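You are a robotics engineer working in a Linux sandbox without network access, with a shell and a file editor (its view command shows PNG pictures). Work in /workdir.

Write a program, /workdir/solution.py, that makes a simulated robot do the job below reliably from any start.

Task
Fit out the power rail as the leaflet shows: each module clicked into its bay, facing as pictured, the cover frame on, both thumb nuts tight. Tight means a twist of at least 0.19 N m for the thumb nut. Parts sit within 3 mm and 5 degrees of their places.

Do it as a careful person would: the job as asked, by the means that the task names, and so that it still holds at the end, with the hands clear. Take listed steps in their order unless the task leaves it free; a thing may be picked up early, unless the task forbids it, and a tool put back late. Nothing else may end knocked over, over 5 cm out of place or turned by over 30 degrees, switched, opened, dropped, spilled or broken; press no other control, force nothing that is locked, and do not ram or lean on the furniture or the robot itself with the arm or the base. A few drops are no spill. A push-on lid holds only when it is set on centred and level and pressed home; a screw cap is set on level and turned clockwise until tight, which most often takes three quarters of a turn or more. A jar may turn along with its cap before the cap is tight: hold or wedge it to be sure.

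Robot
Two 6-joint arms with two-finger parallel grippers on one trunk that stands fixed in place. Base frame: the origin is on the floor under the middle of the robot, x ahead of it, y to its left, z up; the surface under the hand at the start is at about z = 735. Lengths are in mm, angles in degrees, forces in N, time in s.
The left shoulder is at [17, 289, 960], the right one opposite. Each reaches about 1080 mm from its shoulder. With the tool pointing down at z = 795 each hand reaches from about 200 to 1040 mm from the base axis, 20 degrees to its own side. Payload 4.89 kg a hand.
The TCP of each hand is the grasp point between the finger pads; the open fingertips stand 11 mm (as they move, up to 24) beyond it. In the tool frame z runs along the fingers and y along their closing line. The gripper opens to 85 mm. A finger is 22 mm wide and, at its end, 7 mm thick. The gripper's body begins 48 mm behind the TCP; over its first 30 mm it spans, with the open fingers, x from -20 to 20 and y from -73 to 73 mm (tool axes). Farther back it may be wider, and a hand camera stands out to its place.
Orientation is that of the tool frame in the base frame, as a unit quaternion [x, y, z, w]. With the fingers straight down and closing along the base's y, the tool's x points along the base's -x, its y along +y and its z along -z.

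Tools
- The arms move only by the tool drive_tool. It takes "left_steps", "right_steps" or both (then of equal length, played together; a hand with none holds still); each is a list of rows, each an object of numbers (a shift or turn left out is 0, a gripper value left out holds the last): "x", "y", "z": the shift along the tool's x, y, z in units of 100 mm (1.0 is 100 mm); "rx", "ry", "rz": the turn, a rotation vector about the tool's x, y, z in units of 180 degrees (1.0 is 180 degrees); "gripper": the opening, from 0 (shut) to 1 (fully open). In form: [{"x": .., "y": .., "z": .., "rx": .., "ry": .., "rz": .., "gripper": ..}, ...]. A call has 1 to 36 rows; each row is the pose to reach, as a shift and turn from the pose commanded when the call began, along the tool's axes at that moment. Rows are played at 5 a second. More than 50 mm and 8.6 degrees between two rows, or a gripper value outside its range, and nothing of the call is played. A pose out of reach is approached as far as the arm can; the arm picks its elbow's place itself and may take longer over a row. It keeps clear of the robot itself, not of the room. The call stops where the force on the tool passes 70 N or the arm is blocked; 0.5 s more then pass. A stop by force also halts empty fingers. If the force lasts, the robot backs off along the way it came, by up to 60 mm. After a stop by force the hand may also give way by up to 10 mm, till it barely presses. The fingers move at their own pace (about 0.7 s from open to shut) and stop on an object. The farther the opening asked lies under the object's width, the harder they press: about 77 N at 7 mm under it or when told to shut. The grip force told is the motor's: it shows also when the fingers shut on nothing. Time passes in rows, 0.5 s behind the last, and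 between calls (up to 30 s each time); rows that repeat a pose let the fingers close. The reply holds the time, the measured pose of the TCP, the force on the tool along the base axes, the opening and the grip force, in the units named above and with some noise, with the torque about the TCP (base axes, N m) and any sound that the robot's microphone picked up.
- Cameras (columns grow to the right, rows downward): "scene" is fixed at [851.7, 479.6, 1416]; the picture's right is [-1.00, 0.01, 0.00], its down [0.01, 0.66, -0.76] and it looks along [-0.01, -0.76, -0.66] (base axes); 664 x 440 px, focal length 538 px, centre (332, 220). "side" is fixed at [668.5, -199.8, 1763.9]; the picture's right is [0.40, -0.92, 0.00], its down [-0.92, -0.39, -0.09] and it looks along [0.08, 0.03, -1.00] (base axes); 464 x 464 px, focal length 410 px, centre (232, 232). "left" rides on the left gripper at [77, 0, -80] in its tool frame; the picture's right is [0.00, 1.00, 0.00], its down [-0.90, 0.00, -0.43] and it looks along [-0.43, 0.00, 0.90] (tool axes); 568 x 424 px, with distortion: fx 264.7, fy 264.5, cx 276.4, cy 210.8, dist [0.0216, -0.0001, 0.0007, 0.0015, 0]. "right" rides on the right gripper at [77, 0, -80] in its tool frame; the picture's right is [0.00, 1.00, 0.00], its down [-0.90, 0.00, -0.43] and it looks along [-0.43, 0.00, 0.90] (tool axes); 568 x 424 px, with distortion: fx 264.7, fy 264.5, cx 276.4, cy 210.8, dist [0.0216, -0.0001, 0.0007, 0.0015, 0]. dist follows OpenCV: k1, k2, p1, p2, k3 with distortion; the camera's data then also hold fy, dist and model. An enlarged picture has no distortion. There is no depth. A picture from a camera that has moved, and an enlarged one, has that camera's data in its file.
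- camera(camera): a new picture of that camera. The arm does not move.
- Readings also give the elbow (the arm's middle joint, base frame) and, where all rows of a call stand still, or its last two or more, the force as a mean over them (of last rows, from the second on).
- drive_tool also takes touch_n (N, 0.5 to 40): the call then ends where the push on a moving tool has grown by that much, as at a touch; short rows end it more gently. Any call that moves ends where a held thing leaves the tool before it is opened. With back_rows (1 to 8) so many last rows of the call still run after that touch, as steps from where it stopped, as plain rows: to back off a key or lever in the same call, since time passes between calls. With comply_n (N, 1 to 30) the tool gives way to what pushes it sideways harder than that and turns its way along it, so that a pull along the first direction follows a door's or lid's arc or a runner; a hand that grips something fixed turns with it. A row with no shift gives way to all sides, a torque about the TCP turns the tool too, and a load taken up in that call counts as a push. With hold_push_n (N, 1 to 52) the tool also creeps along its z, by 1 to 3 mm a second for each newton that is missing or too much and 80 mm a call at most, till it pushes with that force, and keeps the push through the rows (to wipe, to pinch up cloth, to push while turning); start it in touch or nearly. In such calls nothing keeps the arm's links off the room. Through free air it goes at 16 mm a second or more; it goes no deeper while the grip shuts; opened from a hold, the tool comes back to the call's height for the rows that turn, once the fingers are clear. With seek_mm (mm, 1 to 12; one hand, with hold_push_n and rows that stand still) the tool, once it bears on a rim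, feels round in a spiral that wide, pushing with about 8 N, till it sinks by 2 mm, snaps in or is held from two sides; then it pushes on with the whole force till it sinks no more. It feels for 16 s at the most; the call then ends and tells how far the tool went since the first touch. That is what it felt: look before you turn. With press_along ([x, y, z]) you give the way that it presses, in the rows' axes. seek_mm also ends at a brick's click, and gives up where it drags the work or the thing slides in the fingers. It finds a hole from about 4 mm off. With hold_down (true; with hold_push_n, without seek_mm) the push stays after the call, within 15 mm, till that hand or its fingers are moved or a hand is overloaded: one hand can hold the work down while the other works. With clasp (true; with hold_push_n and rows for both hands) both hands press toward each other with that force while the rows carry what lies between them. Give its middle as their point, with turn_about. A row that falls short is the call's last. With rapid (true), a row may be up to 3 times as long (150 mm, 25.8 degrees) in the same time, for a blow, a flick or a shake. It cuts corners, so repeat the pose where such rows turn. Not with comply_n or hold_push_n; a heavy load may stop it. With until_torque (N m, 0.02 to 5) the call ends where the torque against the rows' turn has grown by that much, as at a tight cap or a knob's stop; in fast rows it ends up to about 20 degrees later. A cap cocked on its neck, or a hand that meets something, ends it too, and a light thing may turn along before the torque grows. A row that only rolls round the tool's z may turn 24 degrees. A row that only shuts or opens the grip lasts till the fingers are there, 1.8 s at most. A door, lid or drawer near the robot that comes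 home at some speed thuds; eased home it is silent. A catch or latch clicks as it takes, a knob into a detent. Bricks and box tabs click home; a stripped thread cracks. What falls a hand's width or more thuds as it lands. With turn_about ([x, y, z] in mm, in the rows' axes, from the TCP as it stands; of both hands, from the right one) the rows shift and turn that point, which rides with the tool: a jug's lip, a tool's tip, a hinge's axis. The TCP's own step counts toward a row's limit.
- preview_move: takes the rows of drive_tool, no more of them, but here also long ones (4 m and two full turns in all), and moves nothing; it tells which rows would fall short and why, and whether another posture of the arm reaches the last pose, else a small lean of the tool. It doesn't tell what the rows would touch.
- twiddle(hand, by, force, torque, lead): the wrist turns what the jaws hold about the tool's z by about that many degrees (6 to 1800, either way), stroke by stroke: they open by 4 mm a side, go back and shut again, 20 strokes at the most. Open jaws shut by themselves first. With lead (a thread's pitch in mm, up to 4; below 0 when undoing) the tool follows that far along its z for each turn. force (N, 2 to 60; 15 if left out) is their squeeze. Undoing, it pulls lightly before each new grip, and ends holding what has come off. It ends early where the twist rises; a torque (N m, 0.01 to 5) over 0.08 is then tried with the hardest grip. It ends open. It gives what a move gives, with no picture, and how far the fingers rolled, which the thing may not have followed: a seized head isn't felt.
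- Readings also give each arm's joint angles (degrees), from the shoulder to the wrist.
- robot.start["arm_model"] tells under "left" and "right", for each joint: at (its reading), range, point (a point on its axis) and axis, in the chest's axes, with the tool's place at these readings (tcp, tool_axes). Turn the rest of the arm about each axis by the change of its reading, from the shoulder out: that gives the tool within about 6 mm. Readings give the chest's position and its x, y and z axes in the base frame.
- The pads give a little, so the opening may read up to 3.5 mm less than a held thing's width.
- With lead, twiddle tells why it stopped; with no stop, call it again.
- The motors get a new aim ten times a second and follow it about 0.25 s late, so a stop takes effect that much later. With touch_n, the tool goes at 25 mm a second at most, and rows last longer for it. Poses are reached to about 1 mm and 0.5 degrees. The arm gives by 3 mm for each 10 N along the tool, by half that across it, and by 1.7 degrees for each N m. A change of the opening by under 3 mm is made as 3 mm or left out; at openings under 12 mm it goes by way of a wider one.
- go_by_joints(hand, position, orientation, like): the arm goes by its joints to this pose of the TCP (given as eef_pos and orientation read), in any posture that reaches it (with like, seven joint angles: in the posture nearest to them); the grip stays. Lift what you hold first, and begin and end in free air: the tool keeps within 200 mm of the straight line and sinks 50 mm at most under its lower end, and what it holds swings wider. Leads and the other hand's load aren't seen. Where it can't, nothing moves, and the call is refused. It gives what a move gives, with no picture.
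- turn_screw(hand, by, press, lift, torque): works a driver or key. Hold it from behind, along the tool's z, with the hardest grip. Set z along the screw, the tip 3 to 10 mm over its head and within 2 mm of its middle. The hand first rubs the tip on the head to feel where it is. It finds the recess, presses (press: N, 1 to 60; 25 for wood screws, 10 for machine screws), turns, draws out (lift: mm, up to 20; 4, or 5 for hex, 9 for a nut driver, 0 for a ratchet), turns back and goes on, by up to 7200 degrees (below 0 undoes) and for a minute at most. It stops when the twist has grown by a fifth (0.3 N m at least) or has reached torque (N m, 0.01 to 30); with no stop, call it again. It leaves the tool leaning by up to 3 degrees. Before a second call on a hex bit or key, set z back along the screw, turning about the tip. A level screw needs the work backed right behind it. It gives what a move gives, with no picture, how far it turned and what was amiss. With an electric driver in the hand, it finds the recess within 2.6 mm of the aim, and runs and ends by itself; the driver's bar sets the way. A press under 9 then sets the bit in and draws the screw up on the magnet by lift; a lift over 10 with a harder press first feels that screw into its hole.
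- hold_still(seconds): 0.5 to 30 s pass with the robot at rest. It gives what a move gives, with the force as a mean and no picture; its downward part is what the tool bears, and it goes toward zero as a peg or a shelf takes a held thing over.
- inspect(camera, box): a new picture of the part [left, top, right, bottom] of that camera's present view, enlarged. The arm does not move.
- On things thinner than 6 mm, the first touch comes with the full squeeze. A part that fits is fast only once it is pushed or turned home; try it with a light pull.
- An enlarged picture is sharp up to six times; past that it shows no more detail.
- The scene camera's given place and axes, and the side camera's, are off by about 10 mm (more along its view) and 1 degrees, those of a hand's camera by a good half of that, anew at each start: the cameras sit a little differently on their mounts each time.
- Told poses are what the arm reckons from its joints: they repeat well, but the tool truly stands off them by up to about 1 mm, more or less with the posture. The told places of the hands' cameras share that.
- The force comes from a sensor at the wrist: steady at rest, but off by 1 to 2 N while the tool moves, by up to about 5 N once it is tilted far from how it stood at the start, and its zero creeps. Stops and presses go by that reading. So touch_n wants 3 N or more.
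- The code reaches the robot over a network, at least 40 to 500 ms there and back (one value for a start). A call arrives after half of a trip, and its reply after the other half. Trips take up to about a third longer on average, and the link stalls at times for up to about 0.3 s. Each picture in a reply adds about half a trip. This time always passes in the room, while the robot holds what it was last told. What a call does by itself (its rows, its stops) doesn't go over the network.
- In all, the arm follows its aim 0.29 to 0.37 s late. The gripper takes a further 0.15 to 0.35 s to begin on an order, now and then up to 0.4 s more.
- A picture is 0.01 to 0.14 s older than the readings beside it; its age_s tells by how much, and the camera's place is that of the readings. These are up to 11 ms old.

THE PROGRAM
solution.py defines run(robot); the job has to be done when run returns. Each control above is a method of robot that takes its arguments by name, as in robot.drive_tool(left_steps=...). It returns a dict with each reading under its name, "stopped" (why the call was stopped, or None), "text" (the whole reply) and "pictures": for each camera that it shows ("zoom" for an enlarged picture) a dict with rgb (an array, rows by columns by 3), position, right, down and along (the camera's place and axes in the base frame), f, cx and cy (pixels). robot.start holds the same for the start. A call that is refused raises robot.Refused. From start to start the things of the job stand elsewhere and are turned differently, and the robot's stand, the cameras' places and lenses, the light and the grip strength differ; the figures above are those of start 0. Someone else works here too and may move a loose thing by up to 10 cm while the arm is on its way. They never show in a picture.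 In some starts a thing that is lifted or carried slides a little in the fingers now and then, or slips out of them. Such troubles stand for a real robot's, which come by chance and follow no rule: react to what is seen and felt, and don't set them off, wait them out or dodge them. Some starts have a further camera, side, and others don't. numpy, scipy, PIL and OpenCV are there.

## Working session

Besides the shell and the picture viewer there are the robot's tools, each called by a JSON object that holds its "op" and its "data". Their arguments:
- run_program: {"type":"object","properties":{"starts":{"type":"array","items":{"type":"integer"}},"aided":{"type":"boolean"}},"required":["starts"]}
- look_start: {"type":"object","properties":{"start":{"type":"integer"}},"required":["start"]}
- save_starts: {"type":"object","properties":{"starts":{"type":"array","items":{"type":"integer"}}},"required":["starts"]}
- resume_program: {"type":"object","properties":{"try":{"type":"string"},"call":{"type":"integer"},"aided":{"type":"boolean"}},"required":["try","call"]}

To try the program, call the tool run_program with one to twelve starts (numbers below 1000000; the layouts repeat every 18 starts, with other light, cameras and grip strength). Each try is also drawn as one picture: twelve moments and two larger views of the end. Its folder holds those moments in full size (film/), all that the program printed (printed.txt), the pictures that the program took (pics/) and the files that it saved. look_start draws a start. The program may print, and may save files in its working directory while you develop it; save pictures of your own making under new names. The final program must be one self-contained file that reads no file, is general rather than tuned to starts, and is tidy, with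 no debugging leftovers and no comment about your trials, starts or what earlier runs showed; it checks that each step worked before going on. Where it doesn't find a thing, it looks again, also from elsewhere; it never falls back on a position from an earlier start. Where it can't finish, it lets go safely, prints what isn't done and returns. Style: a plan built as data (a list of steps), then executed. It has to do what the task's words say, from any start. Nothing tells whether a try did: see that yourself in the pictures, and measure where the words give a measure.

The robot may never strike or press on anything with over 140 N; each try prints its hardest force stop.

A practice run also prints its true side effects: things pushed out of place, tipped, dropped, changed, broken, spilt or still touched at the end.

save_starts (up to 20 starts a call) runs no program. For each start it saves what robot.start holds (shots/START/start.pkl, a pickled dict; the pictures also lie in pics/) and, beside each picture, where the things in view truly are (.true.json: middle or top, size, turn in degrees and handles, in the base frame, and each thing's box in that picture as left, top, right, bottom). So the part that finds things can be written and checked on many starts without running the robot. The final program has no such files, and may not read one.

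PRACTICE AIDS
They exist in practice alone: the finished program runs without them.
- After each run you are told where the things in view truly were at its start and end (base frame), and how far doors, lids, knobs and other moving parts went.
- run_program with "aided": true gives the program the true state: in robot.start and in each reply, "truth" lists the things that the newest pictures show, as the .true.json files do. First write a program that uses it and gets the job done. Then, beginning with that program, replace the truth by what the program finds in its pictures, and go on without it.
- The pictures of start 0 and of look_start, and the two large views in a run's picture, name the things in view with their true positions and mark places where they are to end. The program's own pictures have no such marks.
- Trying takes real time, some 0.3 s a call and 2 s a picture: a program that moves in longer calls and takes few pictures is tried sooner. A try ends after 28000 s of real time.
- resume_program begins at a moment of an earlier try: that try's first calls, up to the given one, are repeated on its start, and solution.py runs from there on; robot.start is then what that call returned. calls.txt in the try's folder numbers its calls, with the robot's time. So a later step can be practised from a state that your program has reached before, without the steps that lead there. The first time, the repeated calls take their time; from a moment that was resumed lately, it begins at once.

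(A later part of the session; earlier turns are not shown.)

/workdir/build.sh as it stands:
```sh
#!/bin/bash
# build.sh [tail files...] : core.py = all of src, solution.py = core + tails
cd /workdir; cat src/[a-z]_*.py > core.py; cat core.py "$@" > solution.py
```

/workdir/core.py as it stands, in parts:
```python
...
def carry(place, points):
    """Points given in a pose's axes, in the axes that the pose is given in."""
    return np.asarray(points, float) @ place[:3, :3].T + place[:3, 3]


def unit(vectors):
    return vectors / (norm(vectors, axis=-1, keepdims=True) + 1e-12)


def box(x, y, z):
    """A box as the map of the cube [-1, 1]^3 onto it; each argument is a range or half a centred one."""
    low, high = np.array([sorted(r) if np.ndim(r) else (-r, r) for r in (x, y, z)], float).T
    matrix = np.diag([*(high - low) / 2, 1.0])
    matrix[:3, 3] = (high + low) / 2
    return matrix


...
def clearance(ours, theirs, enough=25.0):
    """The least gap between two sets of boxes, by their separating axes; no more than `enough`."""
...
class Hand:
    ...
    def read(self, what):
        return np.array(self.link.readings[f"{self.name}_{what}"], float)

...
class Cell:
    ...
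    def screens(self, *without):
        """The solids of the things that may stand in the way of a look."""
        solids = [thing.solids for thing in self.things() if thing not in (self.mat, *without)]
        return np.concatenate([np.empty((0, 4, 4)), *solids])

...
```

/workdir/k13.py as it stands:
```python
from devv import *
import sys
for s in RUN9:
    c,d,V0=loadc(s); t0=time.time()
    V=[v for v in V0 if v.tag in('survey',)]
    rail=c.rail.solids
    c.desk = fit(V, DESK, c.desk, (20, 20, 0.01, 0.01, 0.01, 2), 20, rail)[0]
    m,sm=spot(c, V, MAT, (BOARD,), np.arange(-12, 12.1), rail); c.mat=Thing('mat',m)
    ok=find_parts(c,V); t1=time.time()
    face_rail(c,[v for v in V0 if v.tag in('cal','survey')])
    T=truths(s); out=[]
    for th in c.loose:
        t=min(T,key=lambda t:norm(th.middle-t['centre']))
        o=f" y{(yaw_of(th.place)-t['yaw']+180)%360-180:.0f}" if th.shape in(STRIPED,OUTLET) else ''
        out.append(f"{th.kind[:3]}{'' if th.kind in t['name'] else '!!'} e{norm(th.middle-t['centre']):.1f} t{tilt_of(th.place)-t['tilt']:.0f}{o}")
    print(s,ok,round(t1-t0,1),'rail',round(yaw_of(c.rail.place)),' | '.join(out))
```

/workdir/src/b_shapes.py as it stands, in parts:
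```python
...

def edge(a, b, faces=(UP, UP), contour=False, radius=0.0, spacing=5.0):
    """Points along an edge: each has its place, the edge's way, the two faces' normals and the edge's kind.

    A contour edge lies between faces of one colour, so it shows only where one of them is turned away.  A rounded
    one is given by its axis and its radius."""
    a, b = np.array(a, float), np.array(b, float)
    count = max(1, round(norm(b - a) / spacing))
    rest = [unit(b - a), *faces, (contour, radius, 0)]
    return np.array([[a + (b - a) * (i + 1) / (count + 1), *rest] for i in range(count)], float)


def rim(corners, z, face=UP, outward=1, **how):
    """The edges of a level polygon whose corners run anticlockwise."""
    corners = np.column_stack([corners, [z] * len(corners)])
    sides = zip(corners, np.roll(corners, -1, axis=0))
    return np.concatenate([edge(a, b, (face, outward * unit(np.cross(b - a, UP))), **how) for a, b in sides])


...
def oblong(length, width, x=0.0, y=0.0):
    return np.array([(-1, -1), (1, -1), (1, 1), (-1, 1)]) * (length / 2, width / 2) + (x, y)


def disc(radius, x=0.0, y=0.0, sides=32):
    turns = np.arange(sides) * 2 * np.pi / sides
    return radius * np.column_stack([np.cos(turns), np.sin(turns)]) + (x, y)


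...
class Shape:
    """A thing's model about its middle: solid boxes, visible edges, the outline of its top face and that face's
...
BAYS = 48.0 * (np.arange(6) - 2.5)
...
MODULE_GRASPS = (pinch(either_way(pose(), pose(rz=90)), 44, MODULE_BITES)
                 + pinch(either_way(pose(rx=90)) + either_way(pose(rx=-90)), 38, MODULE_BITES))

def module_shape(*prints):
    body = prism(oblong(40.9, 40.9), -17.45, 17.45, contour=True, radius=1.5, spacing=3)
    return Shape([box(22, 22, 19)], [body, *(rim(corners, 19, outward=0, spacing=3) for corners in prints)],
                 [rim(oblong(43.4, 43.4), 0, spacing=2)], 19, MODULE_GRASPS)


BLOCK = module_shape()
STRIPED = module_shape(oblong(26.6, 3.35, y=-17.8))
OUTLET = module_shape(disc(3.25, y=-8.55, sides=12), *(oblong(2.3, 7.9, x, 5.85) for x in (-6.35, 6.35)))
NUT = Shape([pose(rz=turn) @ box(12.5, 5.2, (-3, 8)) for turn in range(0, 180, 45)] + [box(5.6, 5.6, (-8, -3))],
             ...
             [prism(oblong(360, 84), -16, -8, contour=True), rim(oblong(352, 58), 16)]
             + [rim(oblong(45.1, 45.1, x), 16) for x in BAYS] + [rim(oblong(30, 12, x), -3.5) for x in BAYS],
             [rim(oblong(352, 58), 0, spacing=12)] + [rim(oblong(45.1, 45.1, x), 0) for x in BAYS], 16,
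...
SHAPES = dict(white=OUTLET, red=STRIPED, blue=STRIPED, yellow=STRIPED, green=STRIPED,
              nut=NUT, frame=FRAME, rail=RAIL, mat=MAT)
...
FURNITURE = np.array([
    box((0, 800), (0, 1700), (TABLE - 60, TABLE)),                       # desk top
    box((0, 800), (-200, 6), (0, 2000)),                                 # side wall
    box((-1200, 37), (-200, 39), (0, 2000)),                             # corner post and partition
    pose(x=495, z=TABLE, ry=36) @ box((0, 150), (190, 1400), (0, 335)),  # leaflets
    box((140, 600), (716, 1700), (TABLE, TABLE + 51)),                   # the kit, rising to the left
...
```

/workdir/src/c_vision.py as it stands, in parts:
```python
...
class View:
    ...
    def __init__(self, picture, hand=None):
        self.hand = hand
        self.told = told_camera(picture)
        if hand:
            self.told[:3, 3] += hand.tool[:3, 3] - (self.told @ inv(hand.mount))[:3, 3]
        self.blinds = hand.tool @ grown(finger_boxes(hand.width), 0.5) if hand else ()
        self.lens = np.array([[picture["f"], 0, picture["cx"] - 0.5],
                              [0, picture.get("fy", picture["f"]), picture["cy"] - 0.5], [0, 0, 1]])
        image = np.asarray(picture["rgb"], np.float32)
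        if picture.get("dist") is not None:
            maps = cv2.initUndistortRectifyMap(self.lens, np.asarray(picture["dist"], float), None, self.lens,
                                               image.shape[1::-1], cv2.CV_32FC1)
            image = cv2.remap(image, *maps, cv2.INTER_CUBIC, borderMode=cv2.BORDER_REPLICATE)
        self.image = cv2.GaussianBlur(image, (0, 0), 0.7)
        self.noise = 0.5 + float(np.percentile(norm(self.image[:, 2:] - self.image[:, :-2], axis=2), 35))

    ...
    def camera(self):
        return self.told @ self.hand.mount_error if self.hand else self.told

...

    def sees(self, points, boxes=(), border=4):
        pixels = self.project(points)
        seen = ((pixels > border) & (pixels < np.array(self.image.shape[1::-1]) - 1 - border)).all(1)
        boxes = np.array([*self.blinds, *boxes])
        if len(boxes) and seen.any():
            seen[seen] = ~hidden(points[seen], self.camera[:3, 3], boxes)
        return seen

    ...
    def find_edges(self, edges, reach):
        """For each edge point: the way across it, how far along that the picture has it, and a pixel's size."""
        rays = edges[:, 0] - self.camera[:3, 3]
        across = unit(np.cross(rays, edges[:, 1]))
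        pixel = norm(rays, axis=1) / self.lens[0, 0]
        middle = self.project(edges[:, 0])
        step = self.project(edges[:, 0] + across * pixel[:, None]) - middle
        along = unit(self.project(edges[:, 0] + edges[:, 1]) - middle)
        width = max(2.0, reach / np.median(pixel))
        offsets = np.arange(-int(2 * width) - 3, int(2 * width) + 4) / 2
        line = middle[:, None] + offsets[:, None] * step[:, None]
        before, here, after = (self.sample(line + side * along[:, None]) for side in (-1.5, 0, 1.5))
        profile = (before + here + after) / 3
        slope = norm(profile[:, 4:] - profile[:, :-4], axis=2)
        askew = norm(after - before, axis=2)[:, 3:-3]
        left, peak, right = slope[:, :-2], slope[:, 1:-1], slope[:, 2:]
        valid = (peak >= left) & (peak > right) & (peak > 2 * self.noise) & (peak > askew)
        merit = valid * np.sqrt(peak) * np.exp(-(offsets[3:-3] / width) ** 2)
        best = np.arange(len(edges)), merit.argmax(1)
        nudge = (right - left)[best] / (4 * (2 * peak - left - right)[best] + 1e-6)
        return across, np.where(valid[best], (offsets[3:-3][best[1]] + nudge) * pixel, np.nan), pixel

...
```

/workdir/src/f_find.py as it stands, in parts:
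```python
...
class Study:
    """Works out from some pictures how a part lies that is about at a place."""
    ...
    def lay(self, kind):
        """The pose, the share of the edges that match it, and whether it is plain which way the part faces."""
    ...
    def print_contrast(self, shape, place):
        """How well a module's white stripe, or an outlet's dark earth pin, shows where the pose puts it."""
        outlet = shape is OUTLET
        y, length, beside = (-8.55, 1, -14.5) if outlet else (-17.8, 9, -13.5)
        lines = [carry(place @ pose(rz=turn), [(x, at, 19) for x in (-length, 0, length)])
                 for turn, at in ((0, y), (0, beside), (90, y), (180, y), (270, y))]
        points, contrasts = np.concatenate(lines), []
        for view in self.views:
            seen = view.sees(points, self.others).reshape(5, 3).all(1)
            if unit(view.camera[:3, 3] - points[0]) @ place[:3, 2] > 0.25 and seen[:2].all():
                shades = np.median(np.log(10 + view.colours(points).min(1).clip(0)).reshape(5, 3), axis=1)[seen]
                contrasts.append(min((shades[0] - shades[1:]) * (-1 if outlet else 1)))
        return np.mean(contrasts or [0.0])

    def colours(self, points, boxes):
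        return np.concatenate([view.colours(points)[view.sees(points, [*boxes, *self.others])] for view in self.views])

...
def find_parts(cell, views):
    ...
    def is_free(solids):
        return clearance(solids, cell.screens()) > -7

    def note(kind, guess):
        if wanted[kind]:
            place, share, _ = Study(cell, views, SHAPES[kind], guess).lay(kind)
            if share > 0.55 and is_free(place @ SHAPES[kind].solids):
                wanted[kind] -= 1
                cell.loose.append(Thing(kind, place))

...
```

View /workdir/v/m.png

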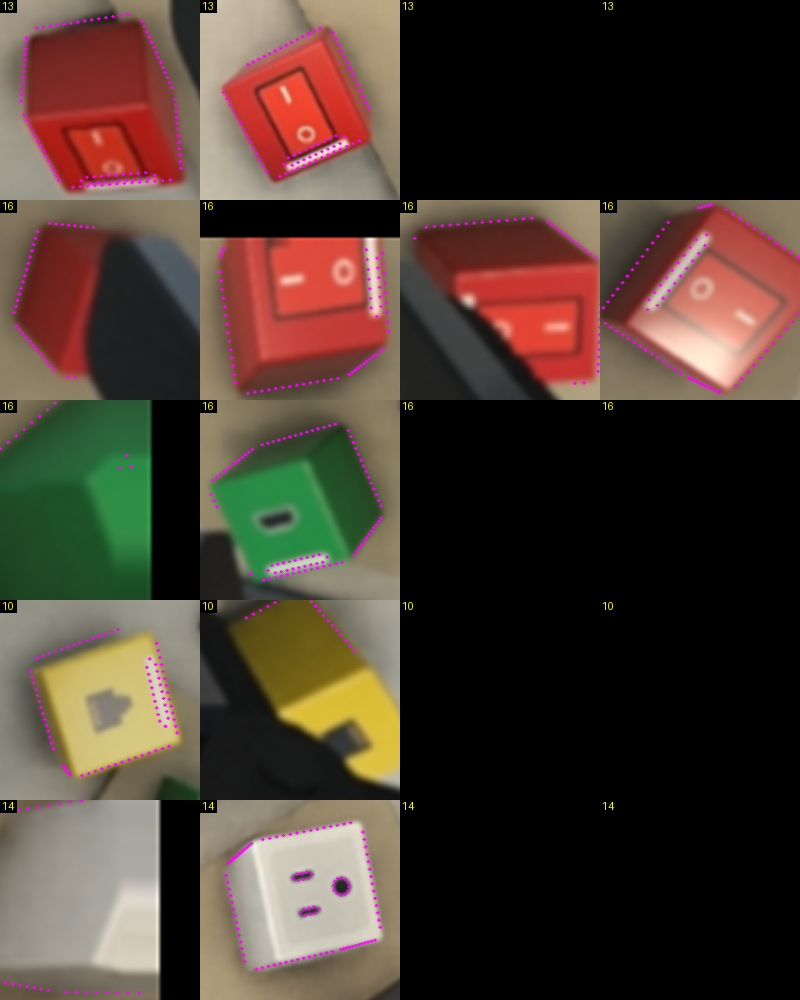

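```bash
cd /workdir && python3 - <<'EOF'
p='src/b_shapes.py'; s=open(p).read()
s=s.replace('''contour=False, radius=0.0, spacing=5.0):''','''contour=False, radius=0.0, shade=0, spacing=5.0):''').replace('(contour, radius, 0)]','(contour, radius, shade)]').replace('''one is given by its axis and its radius."""''','''one is given by its axis and its radius.  Shade tells whether it is lighter (1) or darker (-1) to its left."""''')
s=s.replace("def module_shape(*prints):","def module_shape(shade=0, *prints):").replace('''    return Shape([box(22, 22, 19)], [body, *(rim(corners, 19, outward=0, spacing=3) for corners in prints)],
                 [rim(oblong(43.4, 43.4), 0, spacing=2)], 19, MODULE_GRASPS)''','''    marks = [rim(corners, 19, outward=0, shade=shade, spacing=3) for corners in prints]
    return Shape([box(22, 22, 19)], [body, *marks], [rim(oblong(43.4, 43.4), 0, spacing=2)], 19, MODULE_GRASPS)''')
s=s.replace("module_shape(oblong(26.6","module_shape(1, oblong(26.6").replace("module_shape(disc(3.25","module_shape(-1, disc(3.25")
s=s.replace("[rim(oblong(30, 12, x), -3.5) for x in BAYS]","[rim(oblong(30, 12, x), -3.5, shade=-1) for x in BAYS]")
open(p,'w').write(s)
p='src/c_vision.py'; s=open(p).read()
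s=s.replace('''        slope = norm(profile[:, 4:] - profile[:, :-4], axis=2)
''','''        rise = profile[:, 4:] - profile[:, :-4]
        slope = norm(rise, axis=2) * (rise.sum(2) * edges[:, 4, 2:] <= 0)
''')
s=s.replace('''        image = np.asarray(picture["rgb"], np.float32)
''','''        image, self.border = np.asarray(picture["rgb"], np.float32), 4
''').replace('''borderMode=cv2.BORDER_REPLICATE)
        self.image''','''borderMode=cv2.BORDER_REPLICATE)
            self.border += max(0, -maps[0].min())
        self.image''').replace("def sees(self, points, boxes=(), border=4):","def sees(self, points, boxes=()):").replace("((pixels > border) & (pixels < np.array(self.image.shape[1::-1]) - 1 - border))","((pixels > self.border) & (pixels < np.array(self.image.shape[1::-1]) - 1 - self.border))")
open(p,'w').write(s)
p='src/f_find.py'; s=open(p).read()
a=s.index("        outlet = shape is OUTLET"); b=s.index("    def colours(self, points, boxes)")
s=s[:a]+'''        y, inside, outside, shade = (-8.55, 1, 6.5, -1) if shape is OUTLET else (-17.8, 8, 17, 1)
        points = carry(place, [(x, y, 19) for x in (-inside, 0, inside, -outside, outside)] + [(0, -13.4, 19)])
        contrasts = []
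        for view in self.views:
            if unit(view.camera[:3, 3] - points[0]) @ place[:3, 2] > 0.25 and view.sees(points, self.others).all():
                shades = shade * np.log(10 + view.colours(points).min(1).clip(0))
                contrasts.append(np.median(shades[:3]) - shades[3:].max())
        return np.mean(contrasts or [0.0])

'''+s[b:]
s=s.replace('''        return clearance(solids, cell.screens()) > -7''','''        return clearance(solids, np.array([*cell.screens(), *cell.desk @ FURNITURE[1:]])) > -7''')
s=s.replace('''            place, share, _ = Study(cell, views, SHAPES[kind], guess).lay(kind)
            if share > 0.55 and''','''            place, share, plain = Study(cell, views, SHAPES[kind], guess).lay(kind)
            if share > (0.55 if plain else 0.72) and''')
open(p,'w').write(s)
EOF
./build.sh; python3 k13.py
```

```text
0 True 7.6 rail -90 fra e0.8 t0 | whi e0.4 t0 y0 | yel e0.5 t0 y-0 | whi e0.6 t0 y-1 | blu e1.4 t-1 y0 | red e0.4 t0 y-0 | gre e0.3 t0 y1 | nut e0.5 t0 | nut e0.4 t0
2 True 8.4 rail -90 fra e1.1 t0 | whi e0.7 t0 y-0 | whi e0.6 t0 y-0 | red e1.1 t0 y0 | yel e1.3 t0 y-0 | blu e1.3 t0 y0 | gre e0.7 t0 y-0 | nut e0.9 t0 | nut e1.1 t0
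3 True 8.0 rail -90 fra e0.3 t0 | yel e0.0 t0 y0 | whi e0.9 t-1 y1 | red e0.3 t0 y-0 | blu e3.2 t-10 y-4 | whi e0.4 t0 y0 | gre e0.3 t0 y0 | nut e0.6 t0 | nut e8.6 t7
4 True 9.1 rail -90 fra e0.5 t0 | yel e0.3 t-1 y-0 | whi e0.7 t0 y-1 | blu e0.9 t0 y-0 | gre e0.8 t0 y-0 | whi e0.4 t0 y-0 | red e0.2 t0 y0 | nut e0.3 t0 | nut e0.8 t0
5 True 8.2 rail 87 fra e0.5 t0 | whi e1.4 t3 y-1 | whi e0.1 t0 y0 | yel e0.4 t0 y-0 | blu e0.7 t0 y0 | red e0.6 t-0 y1 | gre e0.6 t0 y-0 | nut e0.4 t0 | nut e0.7 t0
9 True 8.1 rail -87 fra e1.1 t0 | whi e0.2 t0 y1 | whi e0.3 t0 y-0 | red e0.5 t0 y0 | yel e0.3 t-1 y-1 | blu e1.5 t-1 y-1 | gre e0.6 t0 y1 | nut e1.0 t0 | nut e1.0 t0
10 True 9.9 rail -90 fra e0.4 t0 | gre e0.5 t0 y-1 | whi e1.6 t5 y-0 | whi e0.5 t0 y-0 | red e1.3 t0 y0 | blu e0.4 t0 y0 | yel e41.3 t-0 y1 | nut e1.1 t0 | nut e1.3 t0
12 True 7.9 rail -90 fra e0.2 t0 | yel e0.4 t0 y-0 | whi e0.4 t0 y1 | blu e0.4 t0 y-0 | red e0.6 t-0 y-0 | whi e0.9 t0 y0 | gre e0.6 t0 y0 | nut e9.0 t4 | nut e0.5 t0
13 True 7.0 rail -92 fra e0.4 t0 | yel e0.6 t0 y-1 | red e1.0 t0 y-0 | whi e2.4 t-1 y-0 | whi e0.6 t0 y0 | blu e0.7 t0 y0 | gre e1.0 t0 y-0 | nut e2.2 t51 | nut e0.8 t0
14 True 7.4 rail -90 fra e1.1 t0 | yel e1.1 t-1 y-1 | whi e0.6 t0 y0 | whi e5.3 t2 y1 | gre e1.2 t0 y1 | red e0.7 t1 y1 | blu e0.6 t0 y-0 | nut e0.4 t0 | nut e0.6 t0
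15 True 9.1 rail -45 fra e0.5 t0 | whi e1.6 t2 y0 | red e1.2 t0 y1 | gre e0.5 t0 y0 | yel e0.7 t-2 y-1 | blu e0.9 t0 y1 | whi e1.2 t0 y1 | nut e1.3 t0 | nut e1.6 t0
16 True 7.1 rail -90 fra e0.4 t0 | whi e0.7 t0 y-1 | yel e0.9 t0 y-0 | red e0.2 t0 y1 | whi e0.8 t0 y0 | blu e0.6 t0 y-1 | gre e0.7 t0 y0 | nut e1.0 t0 | nut e1.5 t-36
```

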